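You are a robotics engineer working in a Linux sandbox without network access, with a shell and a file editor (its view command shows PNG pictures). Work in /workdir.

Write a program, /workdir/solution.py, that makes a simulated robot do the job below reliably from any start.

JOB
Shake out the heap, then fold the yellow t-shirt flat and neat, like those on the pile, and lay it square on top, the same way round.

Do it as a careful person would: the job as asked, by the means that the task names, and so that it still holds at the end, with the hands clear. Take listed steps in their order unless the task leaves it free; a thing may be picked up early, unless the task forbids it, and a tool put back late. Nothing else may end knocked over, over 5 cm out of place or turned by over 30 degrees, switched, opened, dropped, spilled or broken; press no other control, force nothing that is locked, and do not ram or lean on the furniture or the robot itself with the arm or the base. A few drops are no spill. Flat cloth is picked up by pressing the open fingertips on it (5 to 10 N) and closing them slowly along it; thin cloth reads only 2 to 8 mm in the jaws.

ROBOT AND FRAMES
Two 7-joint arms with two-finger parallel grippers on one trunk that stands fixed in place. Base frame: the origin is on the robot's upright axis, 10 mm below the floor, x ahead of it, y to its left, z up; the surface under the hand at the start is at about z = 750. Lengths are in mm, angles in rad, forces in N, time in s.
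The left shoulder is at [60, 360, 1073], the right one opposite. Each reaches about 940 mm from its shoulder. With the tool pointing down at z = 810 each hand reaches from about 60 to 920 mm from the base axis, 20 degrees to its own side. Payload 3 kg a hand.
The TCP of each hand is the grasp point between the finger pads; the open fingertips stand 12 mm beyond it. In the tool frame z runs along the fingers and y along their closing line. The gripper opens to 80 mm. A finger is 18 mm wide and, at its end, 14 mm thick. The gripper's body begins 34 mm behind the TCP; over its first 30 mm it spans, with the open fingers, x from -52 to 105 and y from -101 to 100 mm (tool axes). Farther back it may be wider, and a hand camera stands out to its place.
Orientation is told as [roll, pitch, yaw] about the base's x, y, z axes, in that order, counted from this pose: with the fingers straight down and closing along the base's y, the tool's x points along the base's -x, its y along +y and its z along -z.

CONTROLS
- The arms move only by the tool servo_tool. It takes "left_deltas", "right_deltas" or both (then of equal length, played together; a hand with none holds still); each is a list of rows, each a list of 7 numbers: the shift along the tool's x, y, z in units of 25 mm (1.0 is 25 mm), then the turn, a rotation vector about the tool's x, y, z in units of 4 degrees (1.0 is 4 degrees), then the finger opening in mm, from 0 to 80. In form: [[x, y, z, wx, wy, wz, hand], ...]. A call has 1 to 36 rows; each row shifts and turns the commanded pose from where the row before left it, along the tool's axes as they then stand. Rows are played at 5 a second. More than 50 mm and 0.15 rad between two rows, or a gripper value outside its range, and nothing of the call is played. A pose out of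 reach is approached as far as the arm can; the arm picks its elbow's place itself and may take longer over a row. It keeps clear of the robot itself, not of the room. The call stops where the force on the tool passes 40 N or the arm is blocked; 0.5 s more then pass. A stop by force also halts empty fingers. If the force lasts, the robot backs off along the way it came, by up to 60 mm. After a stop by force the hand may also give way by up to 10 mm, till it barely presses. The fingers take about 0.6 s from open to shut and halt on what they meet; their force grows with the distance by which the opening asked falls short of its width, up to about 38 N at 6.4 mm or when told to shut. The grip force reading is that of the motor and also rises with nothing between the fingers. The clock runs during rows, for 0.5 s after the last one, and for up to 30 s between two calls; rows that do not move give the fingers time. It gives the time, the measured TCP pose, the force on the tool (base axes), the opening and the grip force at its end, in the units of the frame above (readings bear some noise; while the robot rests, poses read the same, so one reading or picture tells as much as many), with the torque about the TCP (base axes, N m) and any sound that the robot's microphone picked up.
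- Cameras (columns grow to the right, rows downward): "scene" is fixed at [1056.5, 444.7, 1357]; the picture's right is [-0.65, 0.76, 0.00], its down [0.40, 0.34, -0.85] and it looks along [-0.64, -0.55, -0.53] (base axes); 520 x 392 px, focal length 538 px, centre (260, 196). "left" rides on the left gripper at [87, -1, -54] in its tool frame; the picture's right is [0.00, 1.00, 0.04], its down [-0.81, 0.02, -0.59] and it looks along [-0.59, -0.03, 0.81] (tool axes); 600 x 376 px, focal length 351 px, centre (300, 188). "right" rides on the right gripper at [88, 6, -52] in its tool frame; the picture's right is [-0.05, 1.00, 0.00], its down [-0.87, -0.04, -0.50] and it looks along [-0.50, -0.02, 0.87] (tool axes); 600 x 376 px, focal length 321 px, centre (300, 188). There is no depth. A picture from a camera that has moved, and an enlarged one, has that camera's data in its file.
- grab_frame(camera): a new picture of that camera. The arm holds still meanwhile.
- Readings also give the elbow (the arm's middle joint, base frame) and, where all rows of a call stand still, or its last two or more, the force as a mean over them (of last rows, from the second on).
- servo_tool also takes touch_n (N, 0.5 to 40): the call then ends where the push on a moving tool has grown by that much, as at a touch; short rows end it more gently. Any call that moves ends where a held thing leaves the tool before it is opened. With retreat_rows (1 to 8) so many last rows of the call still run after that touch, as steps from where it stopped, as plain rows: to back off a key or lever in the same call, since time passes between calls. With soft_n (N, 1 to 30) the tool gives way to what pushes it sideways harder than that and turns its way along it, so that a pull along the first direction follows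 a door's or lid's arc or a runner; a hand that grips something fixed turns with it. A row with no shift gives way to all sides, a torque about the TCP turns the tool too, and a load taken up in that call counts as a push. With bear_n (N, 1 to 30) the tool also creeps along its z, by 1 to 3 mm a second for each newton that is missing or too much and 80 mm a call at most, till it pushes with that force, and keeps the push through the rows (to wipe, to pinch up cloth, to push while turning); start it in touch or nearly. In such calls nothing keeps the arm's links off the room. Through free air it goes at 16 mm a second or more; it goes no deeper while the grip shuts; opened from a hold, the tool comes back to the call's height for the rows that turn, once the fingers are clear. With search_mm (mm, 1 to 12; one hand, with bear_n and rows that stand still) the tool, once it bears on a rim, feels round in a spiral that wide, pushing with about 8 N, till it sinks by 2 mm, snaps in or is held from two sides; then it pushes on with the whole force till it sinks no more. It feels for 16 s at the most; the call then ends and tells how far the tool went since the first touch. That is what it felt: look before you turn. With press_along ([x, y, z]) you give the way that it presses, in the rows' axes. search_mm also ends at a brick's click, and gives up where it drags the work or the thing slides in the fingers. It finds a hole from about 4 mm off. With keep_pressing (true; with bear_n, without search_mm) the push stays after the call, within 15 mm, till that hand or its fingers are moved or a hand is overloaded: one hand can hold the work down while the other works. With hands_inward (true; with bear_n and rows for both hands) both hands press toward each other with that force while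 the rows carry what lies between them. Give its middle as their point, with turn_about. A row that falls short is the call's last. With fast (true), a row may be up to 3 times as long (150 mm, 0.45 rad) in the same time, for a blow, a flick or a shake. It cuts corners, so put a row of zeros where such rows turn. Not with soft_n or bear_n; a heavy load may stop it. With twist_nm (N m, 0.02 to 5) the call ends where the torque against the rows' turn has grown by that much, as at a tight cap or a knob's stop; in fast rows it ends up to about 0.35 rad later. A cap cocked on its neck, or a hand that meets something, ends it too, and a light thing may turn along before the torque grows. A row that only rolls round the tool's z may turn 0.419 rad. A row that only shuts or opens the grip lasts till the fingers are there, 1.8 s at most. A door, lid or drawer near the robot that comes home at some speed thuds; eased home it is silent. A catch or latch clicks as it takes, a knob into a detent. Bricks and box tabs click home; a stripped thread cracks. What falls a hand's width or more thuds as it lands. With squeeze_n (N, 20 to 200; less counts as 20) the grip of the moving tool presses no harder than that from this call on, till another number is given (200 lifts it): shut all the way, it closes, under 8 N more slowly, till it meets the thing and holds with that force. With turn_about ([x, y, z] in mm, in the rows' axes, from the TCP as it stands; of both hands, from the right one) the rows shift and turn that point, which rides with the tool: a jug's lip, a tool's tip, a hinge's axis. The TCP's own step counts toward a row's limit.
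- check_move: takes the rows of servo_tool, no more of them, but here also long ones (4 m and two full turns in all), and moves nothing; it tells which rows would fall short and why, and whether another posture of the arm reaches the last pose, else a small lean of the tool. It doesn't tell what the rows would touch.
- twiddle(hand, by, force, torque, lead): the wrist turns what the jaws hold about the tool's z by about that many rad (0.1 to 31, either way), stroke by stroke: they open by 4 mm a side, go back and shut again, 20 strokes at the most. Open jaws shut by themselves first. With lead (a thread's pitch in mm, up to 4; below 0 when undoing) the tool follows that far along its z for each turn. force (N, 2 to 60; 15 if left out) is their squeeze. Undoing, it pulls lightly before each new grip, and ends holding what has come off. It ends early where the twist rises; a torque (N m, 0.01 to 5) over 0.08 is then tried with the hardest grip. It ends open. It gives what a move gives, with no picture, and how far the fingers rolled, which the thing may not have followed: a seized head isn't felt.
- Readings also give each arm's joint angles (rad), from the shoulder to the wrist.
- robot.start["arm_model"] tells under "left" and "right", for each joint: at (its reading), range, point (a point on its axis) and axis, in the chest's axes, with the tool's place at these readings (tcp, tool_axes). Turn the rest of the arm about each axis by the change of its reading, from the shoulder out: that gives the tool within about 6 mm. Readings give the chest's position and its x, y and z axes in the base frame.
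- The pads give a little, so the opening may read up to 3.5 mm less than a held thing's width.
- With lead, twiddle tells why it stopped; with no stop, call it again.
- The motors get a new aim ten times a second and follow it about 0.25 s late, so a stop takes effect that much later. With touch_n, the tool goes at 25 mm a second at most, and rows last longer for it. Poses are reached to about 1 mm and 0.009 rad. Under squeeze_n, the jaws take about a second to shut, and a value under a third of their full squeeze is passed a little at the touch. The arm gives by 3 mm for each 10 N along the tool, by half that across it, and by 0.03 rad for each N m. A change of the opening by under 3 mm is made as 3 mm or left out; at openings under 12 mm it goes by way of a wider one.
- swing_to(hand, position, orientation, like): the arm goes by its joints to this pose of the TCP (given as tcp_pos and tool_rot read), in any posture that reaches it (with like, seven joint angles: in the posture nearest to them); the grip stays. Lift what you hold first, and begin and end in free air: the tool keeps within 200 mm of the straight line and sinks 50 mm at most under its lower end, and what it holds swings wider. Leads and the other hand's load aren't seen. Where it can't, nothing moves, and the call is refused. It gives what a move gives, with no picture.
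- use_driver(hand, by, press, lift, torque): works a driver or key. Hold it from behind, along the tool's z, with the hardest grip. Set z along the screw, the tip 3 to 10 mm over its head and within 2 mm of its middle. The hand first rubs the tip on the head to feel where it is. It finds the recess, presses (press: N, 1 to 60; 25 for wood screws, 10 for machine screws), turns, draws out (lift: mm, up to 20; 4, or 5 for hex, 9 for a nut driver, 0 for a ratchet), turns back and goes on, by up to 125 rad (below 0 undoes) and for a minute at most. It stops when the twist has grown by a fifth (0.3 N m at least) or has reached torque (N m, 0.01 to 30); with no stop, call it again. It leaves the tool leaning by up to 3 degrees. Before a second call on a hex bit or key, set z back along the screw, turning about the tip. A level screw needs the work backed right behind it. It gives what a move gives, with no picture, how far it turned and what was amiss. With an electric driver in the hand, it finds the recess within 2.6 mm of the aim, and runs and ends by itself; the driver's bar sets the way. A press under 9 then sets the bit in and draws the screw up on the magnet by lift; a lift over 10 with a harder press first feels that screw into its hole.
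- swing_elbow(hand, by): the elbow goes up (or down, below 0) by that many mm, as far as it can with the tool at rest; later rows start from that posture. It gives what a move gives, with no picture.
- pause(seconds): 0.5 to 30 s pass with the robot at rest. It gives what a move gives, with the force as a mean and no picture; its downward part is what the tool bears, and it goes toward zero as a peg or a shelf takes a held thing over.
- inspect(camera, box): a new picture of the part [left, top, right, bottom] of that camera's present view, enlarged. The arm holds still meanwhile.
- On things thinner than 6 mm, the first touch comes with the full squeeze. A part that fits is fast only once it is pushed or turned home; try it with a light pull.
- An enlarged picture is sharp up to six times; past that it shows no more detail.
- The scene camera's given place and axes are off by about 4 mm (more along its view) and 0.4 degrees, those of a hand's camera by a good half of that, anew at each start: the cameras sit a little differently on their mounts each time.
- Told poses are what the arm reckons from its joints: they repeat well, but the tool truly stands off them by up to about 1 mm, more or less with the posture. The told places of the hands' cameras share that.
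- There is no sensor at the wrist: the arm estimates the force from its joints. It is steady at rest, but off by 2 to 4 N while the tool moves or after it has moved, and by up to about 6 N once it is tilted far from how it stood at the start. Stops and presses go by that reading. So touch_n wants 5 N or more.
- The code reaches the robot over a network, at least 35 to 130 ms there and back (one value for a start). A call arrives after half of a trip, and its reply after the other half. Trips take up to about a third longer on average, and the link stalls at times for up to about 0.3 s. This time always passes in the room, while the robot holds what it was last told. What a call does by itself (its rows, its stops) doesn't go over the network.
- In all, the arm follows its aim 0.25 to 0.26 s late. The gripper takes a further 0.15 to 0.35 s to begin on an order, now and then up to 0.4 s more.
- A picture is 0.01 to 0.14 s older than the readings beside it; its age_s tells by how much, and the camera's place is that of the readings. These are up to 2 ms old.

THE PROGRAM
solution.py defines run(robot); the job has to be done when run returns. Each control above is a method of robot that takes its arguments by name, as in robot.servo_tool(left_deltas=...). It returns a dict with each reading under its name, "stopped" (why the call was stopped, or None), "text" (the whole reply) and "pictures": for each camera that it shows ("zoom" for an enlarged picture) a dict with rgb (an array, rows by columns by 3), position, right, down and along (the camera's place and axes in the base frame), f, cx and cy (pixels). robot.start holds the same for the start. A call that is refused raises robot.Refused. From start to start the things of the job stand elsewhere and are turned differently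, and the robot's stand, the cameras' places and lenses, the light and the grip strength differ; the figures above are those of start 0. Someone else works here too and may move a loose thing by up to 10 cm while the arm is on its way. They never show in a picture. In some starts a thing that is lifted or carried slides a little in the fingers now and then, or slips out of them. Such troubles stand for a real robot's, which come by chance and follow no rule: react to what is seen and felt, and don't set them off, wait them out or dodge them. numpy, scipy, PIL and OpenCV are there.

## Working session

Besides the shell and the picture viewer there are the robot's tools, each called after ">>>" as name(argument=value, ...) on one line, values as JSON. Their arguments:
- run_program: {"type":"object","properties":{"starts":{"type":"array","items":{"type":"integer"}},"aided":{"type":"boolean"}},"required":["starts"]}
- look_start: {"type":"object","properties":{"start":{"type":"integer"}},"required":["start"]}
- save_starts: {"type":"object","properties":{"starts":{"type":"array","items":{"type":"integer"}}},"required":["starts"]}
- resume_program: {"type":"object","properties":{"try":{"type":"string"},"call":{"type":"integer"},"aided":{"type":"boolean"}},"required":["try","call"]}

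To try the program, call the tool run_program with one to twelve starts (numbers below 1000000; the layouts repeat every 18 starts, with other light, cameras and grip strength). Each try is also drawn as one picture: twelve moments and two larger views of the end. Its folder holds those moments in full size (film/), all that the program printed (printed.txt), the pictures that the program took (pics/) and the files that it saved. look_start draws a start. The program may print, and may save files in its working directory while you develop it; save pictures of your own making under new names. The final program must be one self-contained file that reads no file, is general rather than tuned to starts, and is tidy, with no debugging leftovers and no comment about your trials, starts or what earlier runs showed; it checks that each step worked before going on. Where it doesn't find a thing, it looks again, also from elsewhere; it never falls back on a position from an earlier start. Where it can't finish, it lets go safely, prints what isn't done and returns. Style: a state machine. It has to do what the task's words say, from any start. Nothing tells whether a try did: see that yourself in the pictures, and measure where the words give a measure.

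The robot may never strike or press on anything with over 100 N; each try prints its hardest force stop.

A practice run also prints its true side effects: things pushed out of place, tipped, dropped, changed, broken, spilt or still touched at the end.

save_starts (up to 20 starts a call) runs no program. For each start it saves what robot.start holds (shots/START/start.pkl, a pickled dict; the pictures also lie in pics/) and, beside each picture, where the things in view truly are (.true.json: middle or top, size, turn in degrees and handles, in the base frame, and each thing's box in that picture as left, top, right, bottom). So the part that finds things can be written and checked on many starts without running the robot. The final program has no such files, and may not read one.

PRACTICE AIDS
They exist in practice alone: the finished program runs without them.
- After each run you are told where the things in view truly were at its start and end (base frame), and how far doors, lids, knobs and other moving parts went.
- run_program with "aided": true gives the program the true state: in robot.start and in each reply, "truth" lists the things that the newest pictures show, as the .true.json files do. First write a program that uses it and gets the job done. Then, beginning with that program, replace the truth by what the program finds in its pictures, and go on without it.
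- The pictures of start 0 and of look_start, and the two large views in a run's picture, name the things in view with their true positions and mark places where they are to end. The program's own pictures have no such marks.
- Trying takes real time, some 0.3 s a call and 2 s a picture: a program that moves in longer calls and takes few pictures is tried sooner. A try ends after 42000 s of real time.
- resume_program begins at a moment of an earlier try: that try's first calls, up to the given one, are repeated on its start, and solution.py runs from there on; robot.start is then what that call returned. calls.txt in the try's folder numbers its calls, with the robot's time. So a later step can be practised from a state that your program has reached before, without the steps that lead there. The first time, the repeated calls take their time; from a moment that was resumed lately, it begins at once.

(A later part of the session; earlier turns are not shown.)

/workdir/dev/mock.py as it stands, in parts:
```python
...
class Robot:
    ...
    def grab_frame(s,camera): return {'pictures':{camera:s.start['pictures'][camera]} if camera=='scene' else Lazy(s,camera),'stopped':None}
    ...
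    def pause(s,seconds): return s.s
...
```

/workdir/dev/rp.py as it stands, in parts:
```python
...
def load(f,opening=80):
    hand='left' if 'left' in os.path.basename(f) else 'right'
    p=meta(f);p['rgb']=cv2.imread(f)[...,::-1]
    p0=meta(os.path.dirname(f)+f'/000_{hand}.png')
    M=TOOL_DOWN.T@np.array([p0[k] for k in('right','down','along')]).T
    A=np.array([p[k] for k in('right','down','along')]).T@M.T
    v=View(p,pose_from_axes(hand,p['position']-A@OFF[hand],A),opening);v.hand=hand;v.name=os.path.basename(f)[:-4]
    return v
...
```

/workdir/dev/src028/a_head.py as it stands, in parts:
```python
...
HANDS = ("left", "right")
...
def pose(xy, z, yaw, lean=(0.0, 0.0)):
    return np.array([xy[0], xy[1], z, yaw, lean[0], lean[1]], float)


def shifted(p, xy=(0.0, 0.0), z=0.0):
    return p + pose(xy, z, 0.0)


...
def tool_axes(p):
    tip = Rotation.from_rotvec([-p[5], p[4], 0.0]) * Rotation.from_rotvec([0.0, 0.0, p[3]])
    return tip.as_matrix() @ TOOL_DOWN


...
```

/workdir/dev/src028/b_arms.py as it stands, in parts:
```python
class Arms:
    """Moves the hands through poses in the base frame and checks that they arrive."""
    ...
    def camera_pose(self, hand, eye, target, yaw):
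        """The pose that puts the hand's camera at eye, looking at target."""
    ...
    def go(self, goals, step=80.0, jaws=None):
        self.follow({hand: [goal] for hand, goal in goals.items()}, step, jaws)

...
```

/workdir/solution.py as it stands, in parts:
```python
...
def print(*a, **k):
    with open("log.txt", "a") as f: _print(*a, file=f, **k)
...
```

```bash
cd /workdir && sed -n 85,165p src/d_job.py; ls runs/029_start612017 runs/029_start612017/film; cat dev/build.sh; ls dev
```

```text
                raise Trouble("the shirt is not where it should be")
            self.mask = mask

    def locate_shirt(self, open_sides):
        """Fit the shirt's frame to its collar, hem and open sides; tells how far it strays from its shape."""
        lines = [[COLLAR_TIP, (-1, 30), (0, 0)], [(HEM_CORNER[0], 0), (HEM_CORNER[0], 55)]]
        sides = [[(0, 70), (22, 108)], [(180, HEM_CORNER[1]), HEM_CORNER, (HEM_CORNER[0], 60)]]
        points = np.vstack([along_line(line) * [1, side] for side in (1, -1)
                            for line in lines + sides * (side in open_sides)])
        relaxed = self.size * [0.975, 0.995]
        (_, cuff), (hem, _) = extent(MAP_XY[self.mask], self.shirt)
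        moved = Frame(self.shirt.at(hem - HEM_CORNER[0] * relaxed[0], cuff + CUFF_TOP[1] - 10), self.shirt.angle)
        self.shirt, size, misses = min((fit_outline(self.mask, guess, points, relaxed, (150, 2000))
                                        for guess in (self.shirt, moved)), key=lambda found: found[2].mean())
        return max(np.percentile(misses, 90), HEM_CORNER[0] * (0.95 * self.size[0] - size[0]))

    def see_pile(self, middle):
        """Measure the pile from straight above; gives the view that showed it."""
        z = self.table + PILE_RIM
        for height in (340, 430, 380, 470):
            view = self.close_up(middle, height)
            mask = pile_mask(view, z, middle)
            found = None if mask is None else find_collar(mask, view.maps(z)[2])
            if found and np.linalg.norm(found[0].origin - middle) < 50:
                self.pile, self.pile_size = found
                return view
            spot = spot_pile([view], z, distance_from(middle) < 260)
            middle = middle if spot is None else spot
        raise Trouble("the pile cannot be made out")

    def see_packet(self, expected, z):
        """The folded shirt's frame, size and overhang, where it lies on something of height z."""
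        self.mask = packet_mask(self.close_up(expected.origin), self.colours["left"], z + 15)
        return fit_rectangle(hull(self.mask), expected.angle)

    def confirm_cloth(self, grips):
        """Check from just above the grips that the cloth is still where it was mapped; if not, map it once more."""
        depth, wrong = depth_in(self.mask), []
        for hand, grip in grips.items():
            share, seen = self.colours[hand].share(self.view(hand), grip[2] - 8)
            seen &= distance_from(grip[:2]) < 85
            wrong += [share[seen & (depth < -14)] > 0.55, share[seen & (depth > 12) & (depth < 35)] < 0.3]
        self.in_doubt = not self.in_doubt and any(cells.size > 100 and cells.mean() > 0.6 for cells in wrong)
        if self.in_doubt:
            raise Trouble("the shirt seems to have moved")

    def hem_dangles(self, packet):
        """Whether a layer trails behind the packet that the left hand has raised."""
        behind = self.arms.pose("left")[:2] - 58 * packet.down
        share, seen = self.colours["right"].share(self.side_view(behind, 370, 260), self.table + 45)
        return area((share > 0.55) & seen & (distance_from(behind) < 20)) > 400

    def track_pile(self):
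        """Look at the pile under the hanging shirt, and follow it if it has been moved."""
        z, known = self.table + PILE_RIM, self.pile
        for distance, height in ((400, 400), (460, 340)):
            view = self.side_view(known.origin, distance, height)
            mask = pile_mask(view, z, known.origin)
            if mask is None:
                continue
            pile, size = bounding_box(mask, wrap(edge_angle(mask), known.angle, np.pi / 2))
            if np.linalg.norm(pile.origin - known.origin) < 16 and abs(pile.angle - known.angle) < rad(10):
                return
            if np.abs(size - self.pile_size).max() < 12:
                self.pile = pile
                return

    # Planning and gripping

    def choose_place(self):
        """Where to spread the shirt, collar away from the robot: on the table, clear of the pile, in reach."""
        outline = along_line(OUTLINE * self.size, 25.0)

        def cost(p):
            place = Frame(p[:2], np.pi + p[2] / 300)
            points = place.at(*outline.T)
            lacks = [*2 * ([8, 10] - self.corner.local(points).min(axis=0)),
                     2 * (self.pile_size / 2 + 55 - np.abs(self.pile.local(points))).min(axis=1).max(),
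                     438 - points[:, 0].min()]
            lacks += [np.linalg.norm(place.at(s, side * t) - ROBOT_SHOULDER[hand]) - 760
                      for hand, side in SIDE.items() for s, t in ((-10, 150), (110, -50))]
runs/029_start612017:
calls.txt
film
film.png
log.txt
p003_left.pkl
p004_right.pkl
p012_left.pkl
p013_right.pkl
p016_left.pkl
p019_left.pkl
p020_right.pkl
p022_left.pkl
p023_right.pkl
p032_left.pkl
p033_right.pkl
p035_left.pkl
p036_right.pkl
p044_left.pkl
p045_right.pkl
p047_right.pkl
p048_left.pkl
p056_left.pkl
p057_right.pkl
p059_left.pkl
p060_right.pkl
p068_left.pkl
p069_right.pkl
p072_left.pkl
p075_left.pkl
p079_left.pkl
p085_right.pkl
p090_right.pkl
p118_left.pkl
pics
printed.txt
solution.py
state_check_115.bin
state_find_0.bin
state_fold_half_57.bin
state_fold_half_64.bin
state_fold_left_33.bin
state_fold_left_41.bin
state_fold_right_45.bin
state_fold_right_53.bin
state_shake_16.bin
state_smooth_29.bin
state_stack_69.bin

runs/029_start612017/film:
00_0s.png
01_11s.png
02_30s.png
03_42s.png
04_59s.png
05_72s.png
06_95s.png
07_105s.png
08_128s.png
09_146s.png
10_173s.png
11_187s.png
#!/bin/bash
cd /workdir
if [ "$1" = final ]; then cat src/*.py > solution.py; else cat src/*.py dev/ids.py dev/dbg.py dev/var.py dev/tail.py > solution.py; fi
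python3 -c "import ast;ast.parse(open('solution.py').read());exec(open('solution.py').read())" && wc -l solution.py
base.py
build.sh
common.py
dbg.py
e1.py
e2.py
e3.py
e4.py
ed.py
fin.py
fl.py
half.sh
hem.py
hem2.py
ids.py
land.py
lay.py
mkids.py
mkres.py
mock.py
mock2.py
multi.py
off.py
res.sh
rp.py
sep.py
side.py
src014
src016
src018
src019
src021
src022
src023
src024
src025
src026
src028
t1.py
t10.py
t11.py
t12.py
t13.py
t14.py
t2.py
t3.py
t4.py
t5.py
t6.py
t7.py
t8.py
t9.py
tail.py
tops.py
var.py
var026.py
view.py
```

```bash
cd /workdir && grep -h "## stack\|## packet" runs/029_start*/log.txt | cut -c1-230; for d in runs/029_start*; do echo $d; done
```

```text
## packet t=110.1 table 750.2 F [526, -5] 364.8 rect [0, 0] 0.0 size [169, 157] over 4 | neck [-78, 6, 3] own [[-62, -17, 14], [-60, 34, 9], [-34, -30, 15], [-22, 25, 8]] corners [[79, -77, 13], [82, 74, 13], [-68, 75, 21], [-70, 
## stack t=142.4 table 750.2 F [626, 384] 283.3 | neck [-51, 8, 50] own [[-52, -20, 69], [-54, 31, 61], [-38, -31, 76], [-24, 27, 57]] corners [[81, 70, 58], [-67, 80, 67], [-76, -66, 47], [73, -78, 59]] top 86 open 0.26
## packet t=127.7 table 735.6 F [535, 8] 363.6 rect [0, 0] 0.0 size [155, 152] over 2 | neck [-64, 3, 37] own [[-68, -29, 10], [-59, 26, 14], [-25, -23, 24], [-46, -19, 4]] corners [[76, -82, 17], [70, 76, 10], [-65, 70, 22], [-75
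## stack t=165.1 table 735.6 F [632, 470] -25.3 | neck [-77, -4, 57] own [[-65, -19, 58], [-56, 27, 60], [-34, -22, 72], [-45, -8, 66]] corners [[81, 64, 51], [-57, 83, 54], [-83, -59, 51], [67, -82, 58]] top 86 open 0.26
## packet t=135.4 table 743.2 F [532, -1] 365.8 rect [0, 0] 0.0 size [162, 158] over 5 | neck [-79, 5, 4] own [[-66, -18, 10], [-52, 36, 9], [-13, -17, 13], [-41, 29, 13]] corners [[73, -79, 11], [83, 74, 10], [-66, 76, 25], [-72,
## stack t=166.9 table 743.2 F [501, 414] -10.0 | neck [-45, 3, 57] own [[-54, -14, 64], [-46, 55, 47], [-20, -19, 57], [-40, 32, 71]] corners [[87, 67, 59], [-70, 71, 50], [-85, -64, 52], [71, -78, 57]] top 88 open 0.26
## packet t=116.4 table 751.0 F [545, 5] 364.5 rect [0, 0] 0.0 size [158, 157] over 1 | neck [-73, -3, 20] own [[-71, -31, 15], [-67, 35, 17], [-13, -34, 17], [-29, 34, 9]] corners [[79, -76, 7], [75, 80, 16], [-75, 80, 10], [-81,
## stack t=148.6 table 751.0 F [628, 382] 283.4 | neck [-65, -2, 66] own [[-70, -30, 73], [-70, 37, 66], [-18, -36, 60], [-23, 36, 56]] corners [[76, 80, 58], [-76, 69, 76], [-75, -68, 67], [79, -74, 51]] top 92 open 0.27
## packet t=132.2 table 748.0 F [544, 5] 368.3 rect [0, 0] 0.0 size [172, 171] over 8 | neck [-77, -2, 9] own [[-58, -31, 13], [-54, 40, 9], [-28, -21, 13], [-12, 18, 4]] corners [[86, 83, 10], [-57, 89, 8], [-64, -77, 16], [87, -
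## stack t=177.4 table 748.0 F [617, 397] 42.6 | neck [-66, 2, 48] own [[-57, -27, 63], [-59, 43, 62], [-32, -19, 69], [-13, 16, 50]] corners [[79, -83, 60], [86, 80, 53], [-76, 77, 68], [-74, -69, 58]] top 86 open 0.29
## packet t=111.2 table 737.1 F [536, 4] 362.1 rect [0, 0] 0.0 size [153, 160] over 3 | neck [-38, -7, 44] own [[-71, -25, 13], [-64, 40, 14], [-24, -40, 19], [-22, 37, 9]] corners [[66, 81, 9], [-68, 86, 11], [-77, -72, 7], [79, 
## stack t=143.4 table 737.1 F [488, 352] 18.1 | neck [-83, -1, 67] own [[-70, -21, 67], [-65, 45, 60], [-27, -43, 70], [-20, 36, 56]] corners [[73, -78, 60], [72, 74, 64], [-72, 68, 70], [-83, -65, 71]] top 106 open 0.27
## packet t=114.1 table 737.9 F [521, 20] 362.0 rect [0, 0] 0.0 size [162, 165] over 4 | neck [-75, 2, 2] own [[-65, -26, 11], [-58, 38, 9], [-37, -23, 15], [-38, 27, 10]] corners [[81, 80, 17], [-72, 81, 27], [-73, -70, 2], [71, 
## stack t=148.2 table 737.9 F [531, 424] -18.0 | neck [-52, 2, 48] own [[-59, -21, 68], [-59, 39, 59], [-40, -19, 75], [-39, 28, 67]] corners [[78, 77, 62], [-78, 82, 70], [-81, -64, 66], [65, -82, 65]] top 86 open 0.27
## packet t=127.0 table 743.3 F [523, 5] 362.7 rect [0, 0] 0.0 size [163, 151] over 10 | neck [-75, -1, 9] own [[-57, -21, 11], [-54, 39, 9], [-3, -26, 21], [-37, -27, 9]] corners [[80, -79, 12], [76, 81, 11], [-89, 63, 18], [-65,
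## stack t=159.7 table 743.3 F [498, 412] -9.8 | neck [-55, 5, 53] own [[-51, -17, 61], [-55, 46, 53], [-11, -30, 66], [-39, -28, 65]] corners [[84, 73, 57], [-78, 71, 50], [-71, -61, 53], [70, -80, 48]] top 90 open 0.25
## packet t=115.6 table 738.9 F [525, -10] 359.7 rect [0, 0] 0.0 size [167, 160] over 4 | neck [-82, 1, 25] own [[-58, -26, 17], [-56, 30, 9], [-38, -26, 25], [-39, 3, 5]] corners [[75, -81, 9], [80, 78, 16], [-71, 75, 20], [-70, 
## stack t=152.0 table 738.9 F [503, 428] 46.7 | neck [-100, 1, 132] own [[-69, -24, 63], [-62, 28, 64], [-47, -30, 80], [-40, 2, 67]] corners [[62, -78, 60], [65, 80, 67], [-93, 61, 72], [-97, -65, 67]] top 132 open 0.28
## packet t=128.1 table 731.5 F [523, 16] 358.6 rect [0, 0] 0.0 size [170, 159] over 2 | neck [-76, -10, 2] own [[-59, -31, 12], [-54, 35, 10], [-26, -24, 26], [-36, -14, 4]] corners [[83, 79, 16], [-78, 72, 28], [-72, -77, 26], [
## stack t=162.6 table 731.5 F [507, 401] 29.8 | neck [-45, -7, 48] own [[-59, -29, 60], [-56, 33, 60], [-35, -23, 80], [-34, -20, 58]] corners [[70, -82, 54], [79, 76, 62], [-84, 69, 50], [-92, -60, 56]] top 92 open 0.27
## packet t=114.2 table 747.1 F [527, -19] 359.4 rect [0, 0] 0.0 size [163, 151] over 5 | neck [-73, -9, 8] own [[-63, -26, 11], [-60, 34, 15], [-10, -25, 23], [-26, -51, 16]] corners [[78, -73, 13], [78, 80, 7], [-65, 72, 12], [-
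## stack t=147.4 table 747.1 F [662, 372] -41.9 | neck [-43, -5, 56] own [[-58, -26, 55], [-59, 33, 62], [-9, -31, 70], [-25, -54, 64]] corners [[82, 80, 48], [-66, 65, 64], [-71, -72, 58], [77, -75, 52]] top 88 open 0.26
## packet t=117.3 table 736.9 F [534, 5] 360.6 rect [0, 0] 0.0 size [158, 160] over 2 | neck [-28, -9, 41] own [[-71, -38, 14], [-70, 32, 12], [-8, -14, 23], [-50, -43, 14]] corners [[66, 74, 12], [-74, 79, 5], [-79, -83, 9], [75,
## stack t=157.1 table 736.9 F [490, 355] 18.3 | neck [-74, -6, 51] own [[-60, -19, 70], [-66, 31, 62], [-8, -26, 66], [-42, -42, 59]] corners [[74, -77, 58], [72, 74, 55], [-73, 67, 60], [-66, -77, 59]] top 87 open 0.27
runs/029_start0
runs/029_start10
runs/029_start101
runs/029_start150012
runs/029_start2
runs/029_start260014
runs/029_start370006
runs/029_start505505
runs/029_start612017
runs/029_start66621
runs/029_start700007
runs/029_start81112
```

```bash
cd /workdir && ls runs/029_start612017/pics | tail -20; sed -n 1,200p dev/dbg.py | head -120; python3 - <<'E'
from PIL import Image
import pickle
r='runs/029_start612017/'
ims=[Image.open(r+'film/'+f).convert('RGB') for f in ('08_128s.png','09_146s.png','10_173s.png')]
for f in ('p075_left.pkl','p079_left.pkl','p085_right.pkl','p090_right.pkl','p118_left.pkl'):
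    p=pickle.load(open(r+f,'rb'))
    rgb=p['rgb'] if isinstance(p,dict) and 'rgb' in p else (p[0]['rgb'] if isinstance(p,(tuple,list)) else None)
    ims.append(Image.fromarray(rgb))
W=640;H=420
S=Image.new('RGB',(W*3,H*3))
for i,im in enumerate(ims):
    im.thumbnail((W,H)); S.paste(im,(i%3*W,i//3*H))
S.save('pics/f612.png')
E
```

```text
073_left.json
073_left.png
074_right.json
074_right.png
085_left.json
085_left.png
086_right.json
086_right.png
090_left.json
090_left.png
093_left.json
093_left.png
098_left.json
098_left.png
105_right.json
105_right.png
111_right.json
111_right.png
144_left.json
144_left.png

import time as _time, pickle as _pickle
_print = print
def print(*a, **k):
    with open("log.txt", "a") as f: _print(*a, file=f, **k)
class Spy:
    def __init__(s, robot):
        s.r = robot; s.start = robot.start; s.Refused = robot.Refused; s.n = 0; s.truth = {}; s.t0 = _time.time(); s.see(robot.start); s.state = robot.start
        global SPY; SPY = s
    def see(s, rep):
        for t in rep.get("truth", []): s.truth[t["name"]] = t
    def __getattr__(s, name):
        def call(**kw):
            import sys
            f = sys._getframe(1); names = []
            while f and f.f_code.co_name != "run": names.append(f.f_code.co_name); f = f.f_back
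            tag = "/".join(n for n in names[::-1] if n not in ("play", "follow", "go", "picture", "<dictcomp>", "<listcomp>", "work", "g"))
            t = _time.time(); rep = getattr(s.r, name)(**kw); s.n += 1; s.see(rep)
            notes = [l for l in rep.get("text", "").split("\n") if not l.startswith(("time_s", "left_", "right_", "chest", "left joints", "right joints", "pictures"))]
            line = f"[{s.n}] {tag} {name if name != 'servo_tool' else ''} t={rep.get('time_s')} r{_time.time()-t:.0f}"
            if "left_tcp_pos" in rep:
                s.state = rep
                for h in HANDS:
                    if h + "_deltas" in kw or kw.get("hand") == h:
                        line += f" | {h[0]} {np.round(rep[h+'_tcp_pos']).astype(int).tolist()} Fz{rep[h+'_force'][2]:.0f} o{rep[h+'_opening']} g{rep[h+'_grip_force']:.0f} q" + ",".join("%.1f" % q for q in rep[h + '_joint angles'])
            if name == "grab_frame":
                p = dict(rep["pictures"][kw["camera"]]); p["truth"] = dict(s.truth); p["tag"] = tag
                p["readings"] = {k: v for k, v in s.state.items() if k.startswith(("left_", "right_"))}
                p["rgb"] = cv2.imencode(".png", p["rgb"])[1]
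                _pickle.dump(p, open(f"p{s.n:03d}_{kw['camera']}.pkl", "wb")); notes = []
            print(line, ("NOTE " + " ".join(notes)[:420]) if notes else "")
            return rep
        return call
```

View /workdir/pics/f612.png

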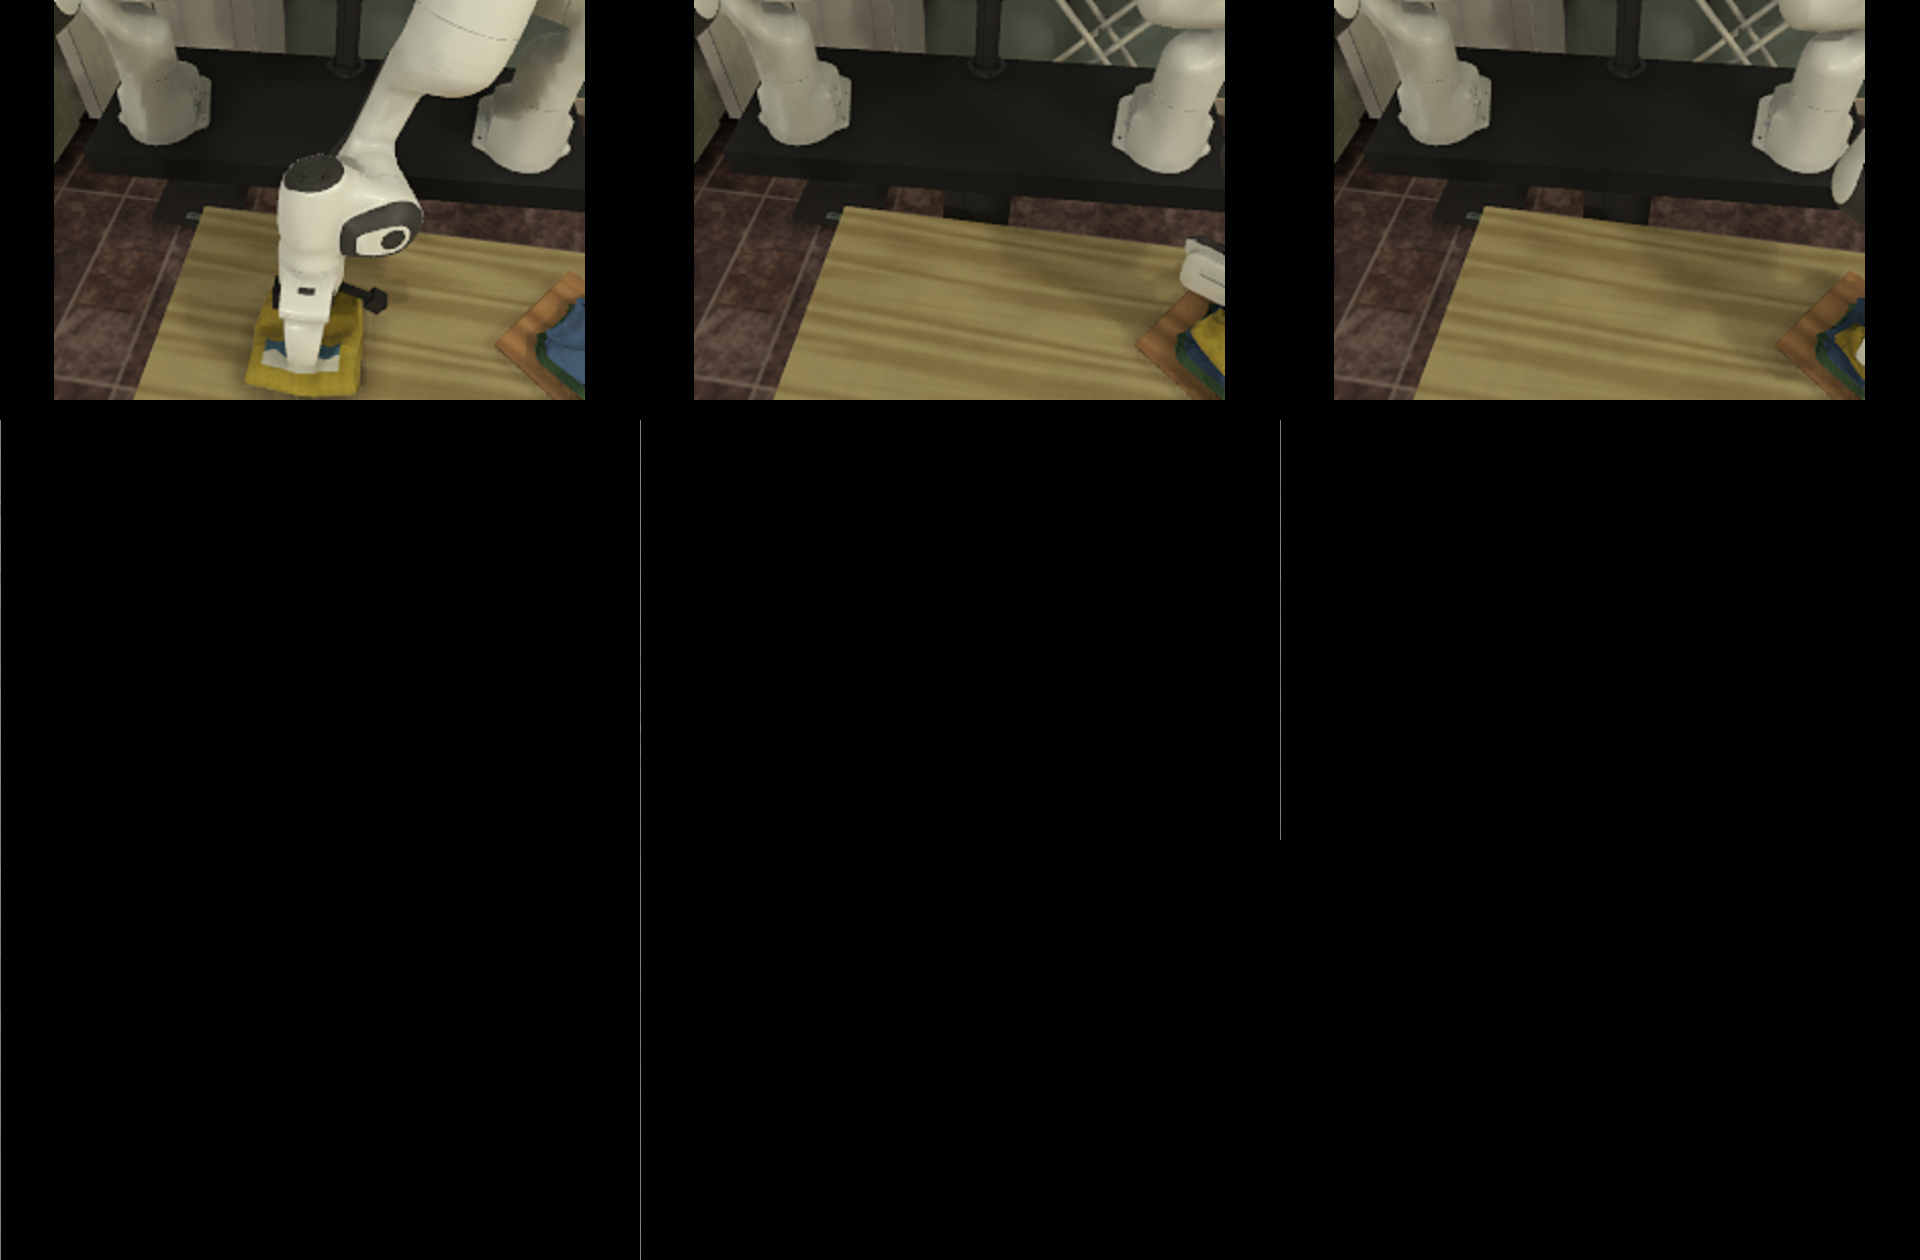

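```bash
cd /workdir && cat dev/tail.py | head -90; tail -45 runs/029_start612017/calls.txt | cut -c1-150; python3 - <<'E'
from PIL import Image
r='runs/029_start612017/pics/'
ims=[Image.open(r+f).convert('RGB') for f in ('093_left.png','098_left.png','105_right.png','111_right.png','144_left.png')]
W=600;H=376
S=Image.new('RGB',(W*3,H*2))
for i,im in enumerate(ims):
    S.paste(im,(i%3*W,i//3*H))
S.save('pics/f612b.png')
E
```

```text
def _r(v): return np.round(np.asarray(v, float)).astype(int).tolist()
def _report(job, name):
    y = SPY.truth.get("yellow t-shirt"); F = job.shirt
    if name == "packet": F = job.packet
    if job.mask is None and name in ("shake", "smooth", "fold_left", "fold_right", "fold_half"): return
    if name in ("check", "stack"): F = job.pile
    if F is None: return
    s = f"## {name} t={SPY.state['time_s']} table {job.table:.1f} F {_r(F.origin)} {np.degrees(F.angle):.1f}"
    if name == "find" and job.place is not None: s += f" size {job.size.round(3)} pile {_r(job.pile.origin)} {np.degrees(job.pile.angle):.1f} {_r(job.pile_size)} place {_r(job.place.origin)} {np.degrees(job.place.angle):.1f}"
    if name in ("shake", "smooth"): s += f" offplace {_r(job.place.local(F.origin))} {np.degrees(F.angle-job.place.angle):.1f}"
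    try:
        if name in ("fold_left", "fold_right"): s += " edges " + str([_r(reach_of(job.mask, F, 1, k)) for k in (25, 100, 170, 240, 315)])
        if name in ("packet", "check"):
            R, sz, ov = fit_rectangle(hull(job.mask), F.angle); s += f" rect {_r(F.local(R.origin))} {np.degrees(R.angle-F.angle):.1f} size {_r(sz)} over {ov:.0f}"
    except Exception as e: s += " ?" + repr(e)
    if y:
        L = lambda p: _r([*F.local(np.array(p[:2])), p[2] - job.table])
        s += f" | neck {L(y['neck'])} own {[L(p) for p in y['own_corners']]} corners {[L(p) for p in y['corners']]} top {y['top_z']-job.table:.0f} open {y.get('lies_open')}"
    print(s)
def _wrap(name):
    f = getattr(Job, name)
    def g(self, *a):
        d = {k: v for k, v in self.__dict__.items() if k != "arms"}
        open(f"state_{name}_{SPY.n}.bin", "wb").write(_zlib.compress(_pickle.dumps((_enc(d), name, SID, self.arms.jaws, self.arms.mounts, SPY.truth, {k: v for k, v in self.arms.readings.items() if k.startswith(("left_", "right_", "time"))}))))
        if K.get("stop") == name: return None
        try: return f(self, *a)
        except (Trouble, SPY.Refused) as e: print("!! TROUBLE", name, e); _print("TROUBLE", name, str(e)[:100]); raise
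        finally: _report(self, name)
    g.__name__ = name; g.__doc__ = f.__doc__; setattr(Job, name, g)
for _n in ("find", "shake", "smooth", "fold_left", "fold_right", "fold_half", "stack", "check"): _wrap(_n)
K = {}
_sp = Job.see_packet
def _see_packet(self, expected, z):
    if z == self.table and K.get("way") == "B": expected = Frame(expected.origin, np.pi)
    r = _sp(self, expected, z)
    if z == self.table: self.packet = r[0]; _report(self, "packet")
    return r
Job.see_packet = _see_packet
_hd = Job.hem_dangles
def _hem(self, packet):
    r = _hd(self, packet); print("## hem", r); return r
Job.hem_dangles = _hem
import zlib as _zlib, base64 as _b64
def _enc(v):
    if isinstance(v, (Frame, ClothColour)): return ("@", type(v).__name__, v.__dict__)
    if type(v) is dict: return {k: _enc(x) for k, x in v.items()}
    return v
def _dec(v):
    if type(v) is tuple and len(v) == 3 and isinstance(v[0], str) and v[0] == "@":
        o = object.__new__(globals()[v[1]]); o.__dict__.update(v[2]); return o
    if type(v) is dict: return {k: _dec(x) for k, x in v.items()}
    return v
_run = run
def run(robot):
    global SID
    t = _time.time()
    if "RESUME" in globals():
        rd = robot.pause(seconds=0.5)
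        S = [_pickle.loads(_zlib.decompress(_b64.b64decode(b))) for b in RESUME]
        d, name, SID, jaws, mounts, truth, _ = min(S, key=lambda s: sum(np.linalg.norm(np.subtract(s[6][h + "_tcp_pos"], rd[h + "_tcp_pos"])) for h in HANDS))
        spy = Spy(robot); spy.truth.update(truth); spy.state = rd
        def init(self, robot): self.robot, self.readings, self.jaws, self.mounts = robot, rd, jaws, mounts
        Arms.__init__ = init
        def find(self):
            self.__dict__.update(_dec(d)); return getattr(self, name)
        Job.find = find
    else:
        SID = start_id(robot); spy = Spy(robot)
    K.update(VARIANTS.get("all", {})); K.update(VARIANTS.get(SID, {})); globals().update({k: v for k, v in K.items() if k.isupper()}); print("## variant", VARIANTS.get("all"), VARIANTS.get(SID))
    _run(spy); _print("wall", round(_time.time() - t))
74 115.6 s servo_tool
75 115.6 s grab_frame
76 117.7 s servo_tool
77 120.2 s swing_to
78 122.0 s servo_tool
79 122.1 s grab_frame
80 123.3 s servo_tool
81 124.3 s servo_tool
82 128.3 s servo_tool
83 130.1 s servo_tool
84 131.1 s servo_tool
85 131.2 s grab_frame
86 132.2 s servo_tool
87 133.4 s servo_tool
88 137.3 s servo_tool
89 139.3 s servo_tool
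90 139.4 s grab_frame
91 141.5 s servo_tool
92 145.6 s servo_tool
93 152.0 s servo_tool
94 155.6 s servo_tool
95 157.0 s servo_tool
96 158.3 s servo_tool
97 159.5 s servo_tool
98 161.4 s servo_tool
99 162.8 s servo_tool
100 164.2 s servo_tool
101 165.6 s servo_tool
102 166.9 s servo_tool
103 168.1 s servo_tool
104 169.5 s servo_tool
105 170.9 s servo_tool
106 172.1 s servo_tool
107 173.5 s servo_tool
108 174.8 s servo_tool
109 176.0 s servo_tool
110 177.4 s servo_tool
111 178.8 s servo_tool
112 180.0 s servo_tool
113 181.9 s servo_tool
114 183.2 s servo_tool
115 184.4 s servo_tool
116 185.2 s servo_tool
117 186.8 s servo_tool
118 186.8 s grab_frame
```

View /workdir/pics/f612b.png

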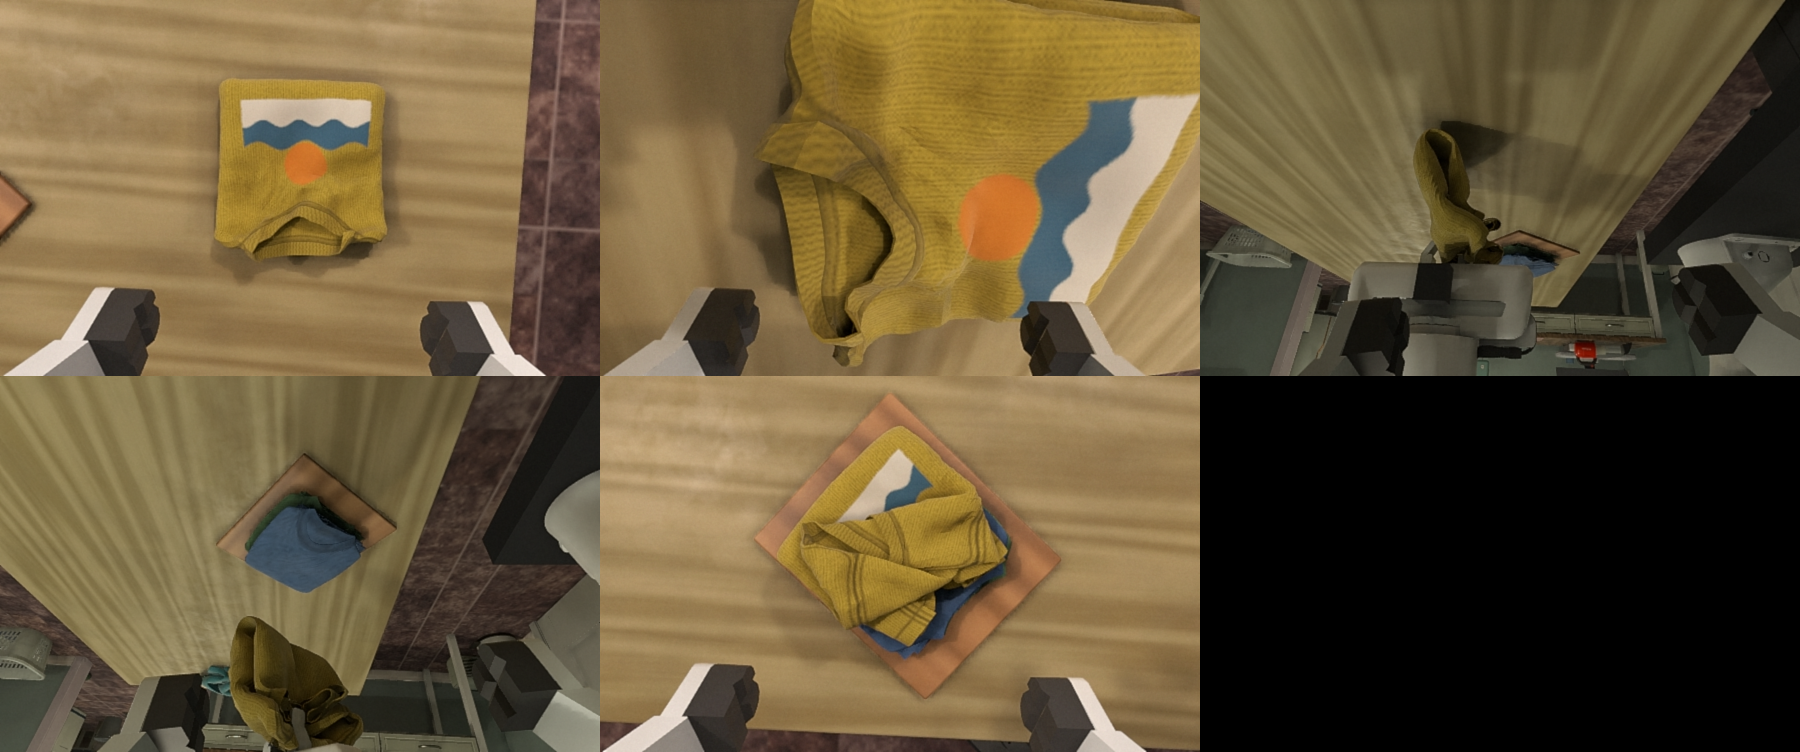

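```bash
cd /workdir && cat > dev/e5.py <<'E'

def run(robot):
    rd = robot.pause(seconds=0.5)
    a = Arms.__new__(Arms); a.robot = robot; a.readings = rd; a.jaws = {"left": 40.0, "right": 80.0}; a.trail = {}
    a.mounts = {}
    for hand in HANDS:
        picture = a.picture(hand)
        axes = tool_axes(a.pose(hand))
        a.mounts[hand] = (axes.T @ (picture["position"] - a.pose(hand)[:3]), axes.T @ np.array([picture[k] for k in ("right", "down", "along")]).T)
    p = a.pose("left"); print(p.round(2))
    spot = p[:2]
    a.go({"right": a.camera_pose("right", np.r_[spot + [130, -270], 930], np.r_[spot, 850], np.pi / 2 + 0.4)})
    def look():
        r = robot.grab_frame(camera="right")
        for t in r.get("truth", []):
            if "yellow" in t["name"]: print(np.round(t["neck"]), t["top_z"], a.pose("left").round(0))
        a.picture("left")
    look()
    a.go({"left": a.pose("left")}, jaws=80); look()
    a.go({"left": shifted(a.pose("left"), z=40)}, 40.0); look()
E
cat src/a_head.py src/b_arms.py dev/e5.py > solution.py
```

```text
(no output)
```

>>> resume_program(try="029_start612017", call=93, aided=true)

```text
start 612017: the program ran to its end; ended at 158 s after 12 calls; force stops 0; side effects: none; picture: runs/030_start612017/film.png
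truly, at the start (base frame, mm): yellow t-shirt middle [485.0, 33.0, 741.0], its own corners (two of the hem, then the upper outer ends) [[665.0, -104.0, 741.0], [669.0, 165.0, 743.0], [400.0, 244.0, 742.0], [394.0, -174.0, 742.0]], the middle of its top edge [324.0, 36.0, 740.0], 100% lying open; folded blue t-shirt middle [500.0, 427.0, 775.0]; folded green t-shirt middle [501.0, 418.0, 756.0]; linen board middle [500.0, 419.0, 743.0], turned 136.0 degrees
truly, at the end (base frame, mm): yellow t-shirt middle [496.0, 420.0, 799.0], its own corners (two of the hem, then the upper outer ends) [[474.0, 362.0, 796.0], [439.0, 404.0, 800.0], [491.0, 372.0, 815.0], [474.0, 400.0, 804.0]], the middle of its top edge [435.0, 354.0, 793.0], 30% lying open; folded blue t-shirt middle [500.0, 427.0, 775.0]; folded green t-shirt middle [501.0, 418.0, 756.0]; linen board middle [500.0, 419.0, 743.0], turned 136.0 degrees
[ 4.482e+02  3.728e+02  8.694e+02 -7.100e-01 -1.800e-01 -1.900e-01]
[434. 357. 872.] 872.0 [448. 373. 869.  -1.  -0.  -0.]
[435. 354. 793.] 822.0 [448. 372. 870.  -1.  -0.  -0.]
[435. 354. 793.] 822.0 [449. 373. 909.  -1.  -0.  -0.]
```

```bash
cd /workdir && ls runs/030_start612017/pics && python3 - <<'E'
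from PIL import Image
import glob
fs=sorted(glob.glob('runs/030_start612017/pics/*.png'))
fs=[f for f in fs if 'scene' not in f][-6:]
W=600;H=376
S=Image.new('RGB',(W*3,H*2))
for i,f in enumerate(fs):
    im=Image.open(f).convert('RGB')
    if 'right' in f: im=im.rotate(180)
    S.paste(im,(i//2*W,i%2*H))
S.save('pics/f612c.png')
E
```

```text
118_left.json
118_left.png
119_right.json
119_right.png
122_right.json
122_right.png
123_left.json
123_left.png
125_right.json
125_right.png
126_left.json
126_left.png
128_right.json
128_right.png
129_left.json
129_left.png
```

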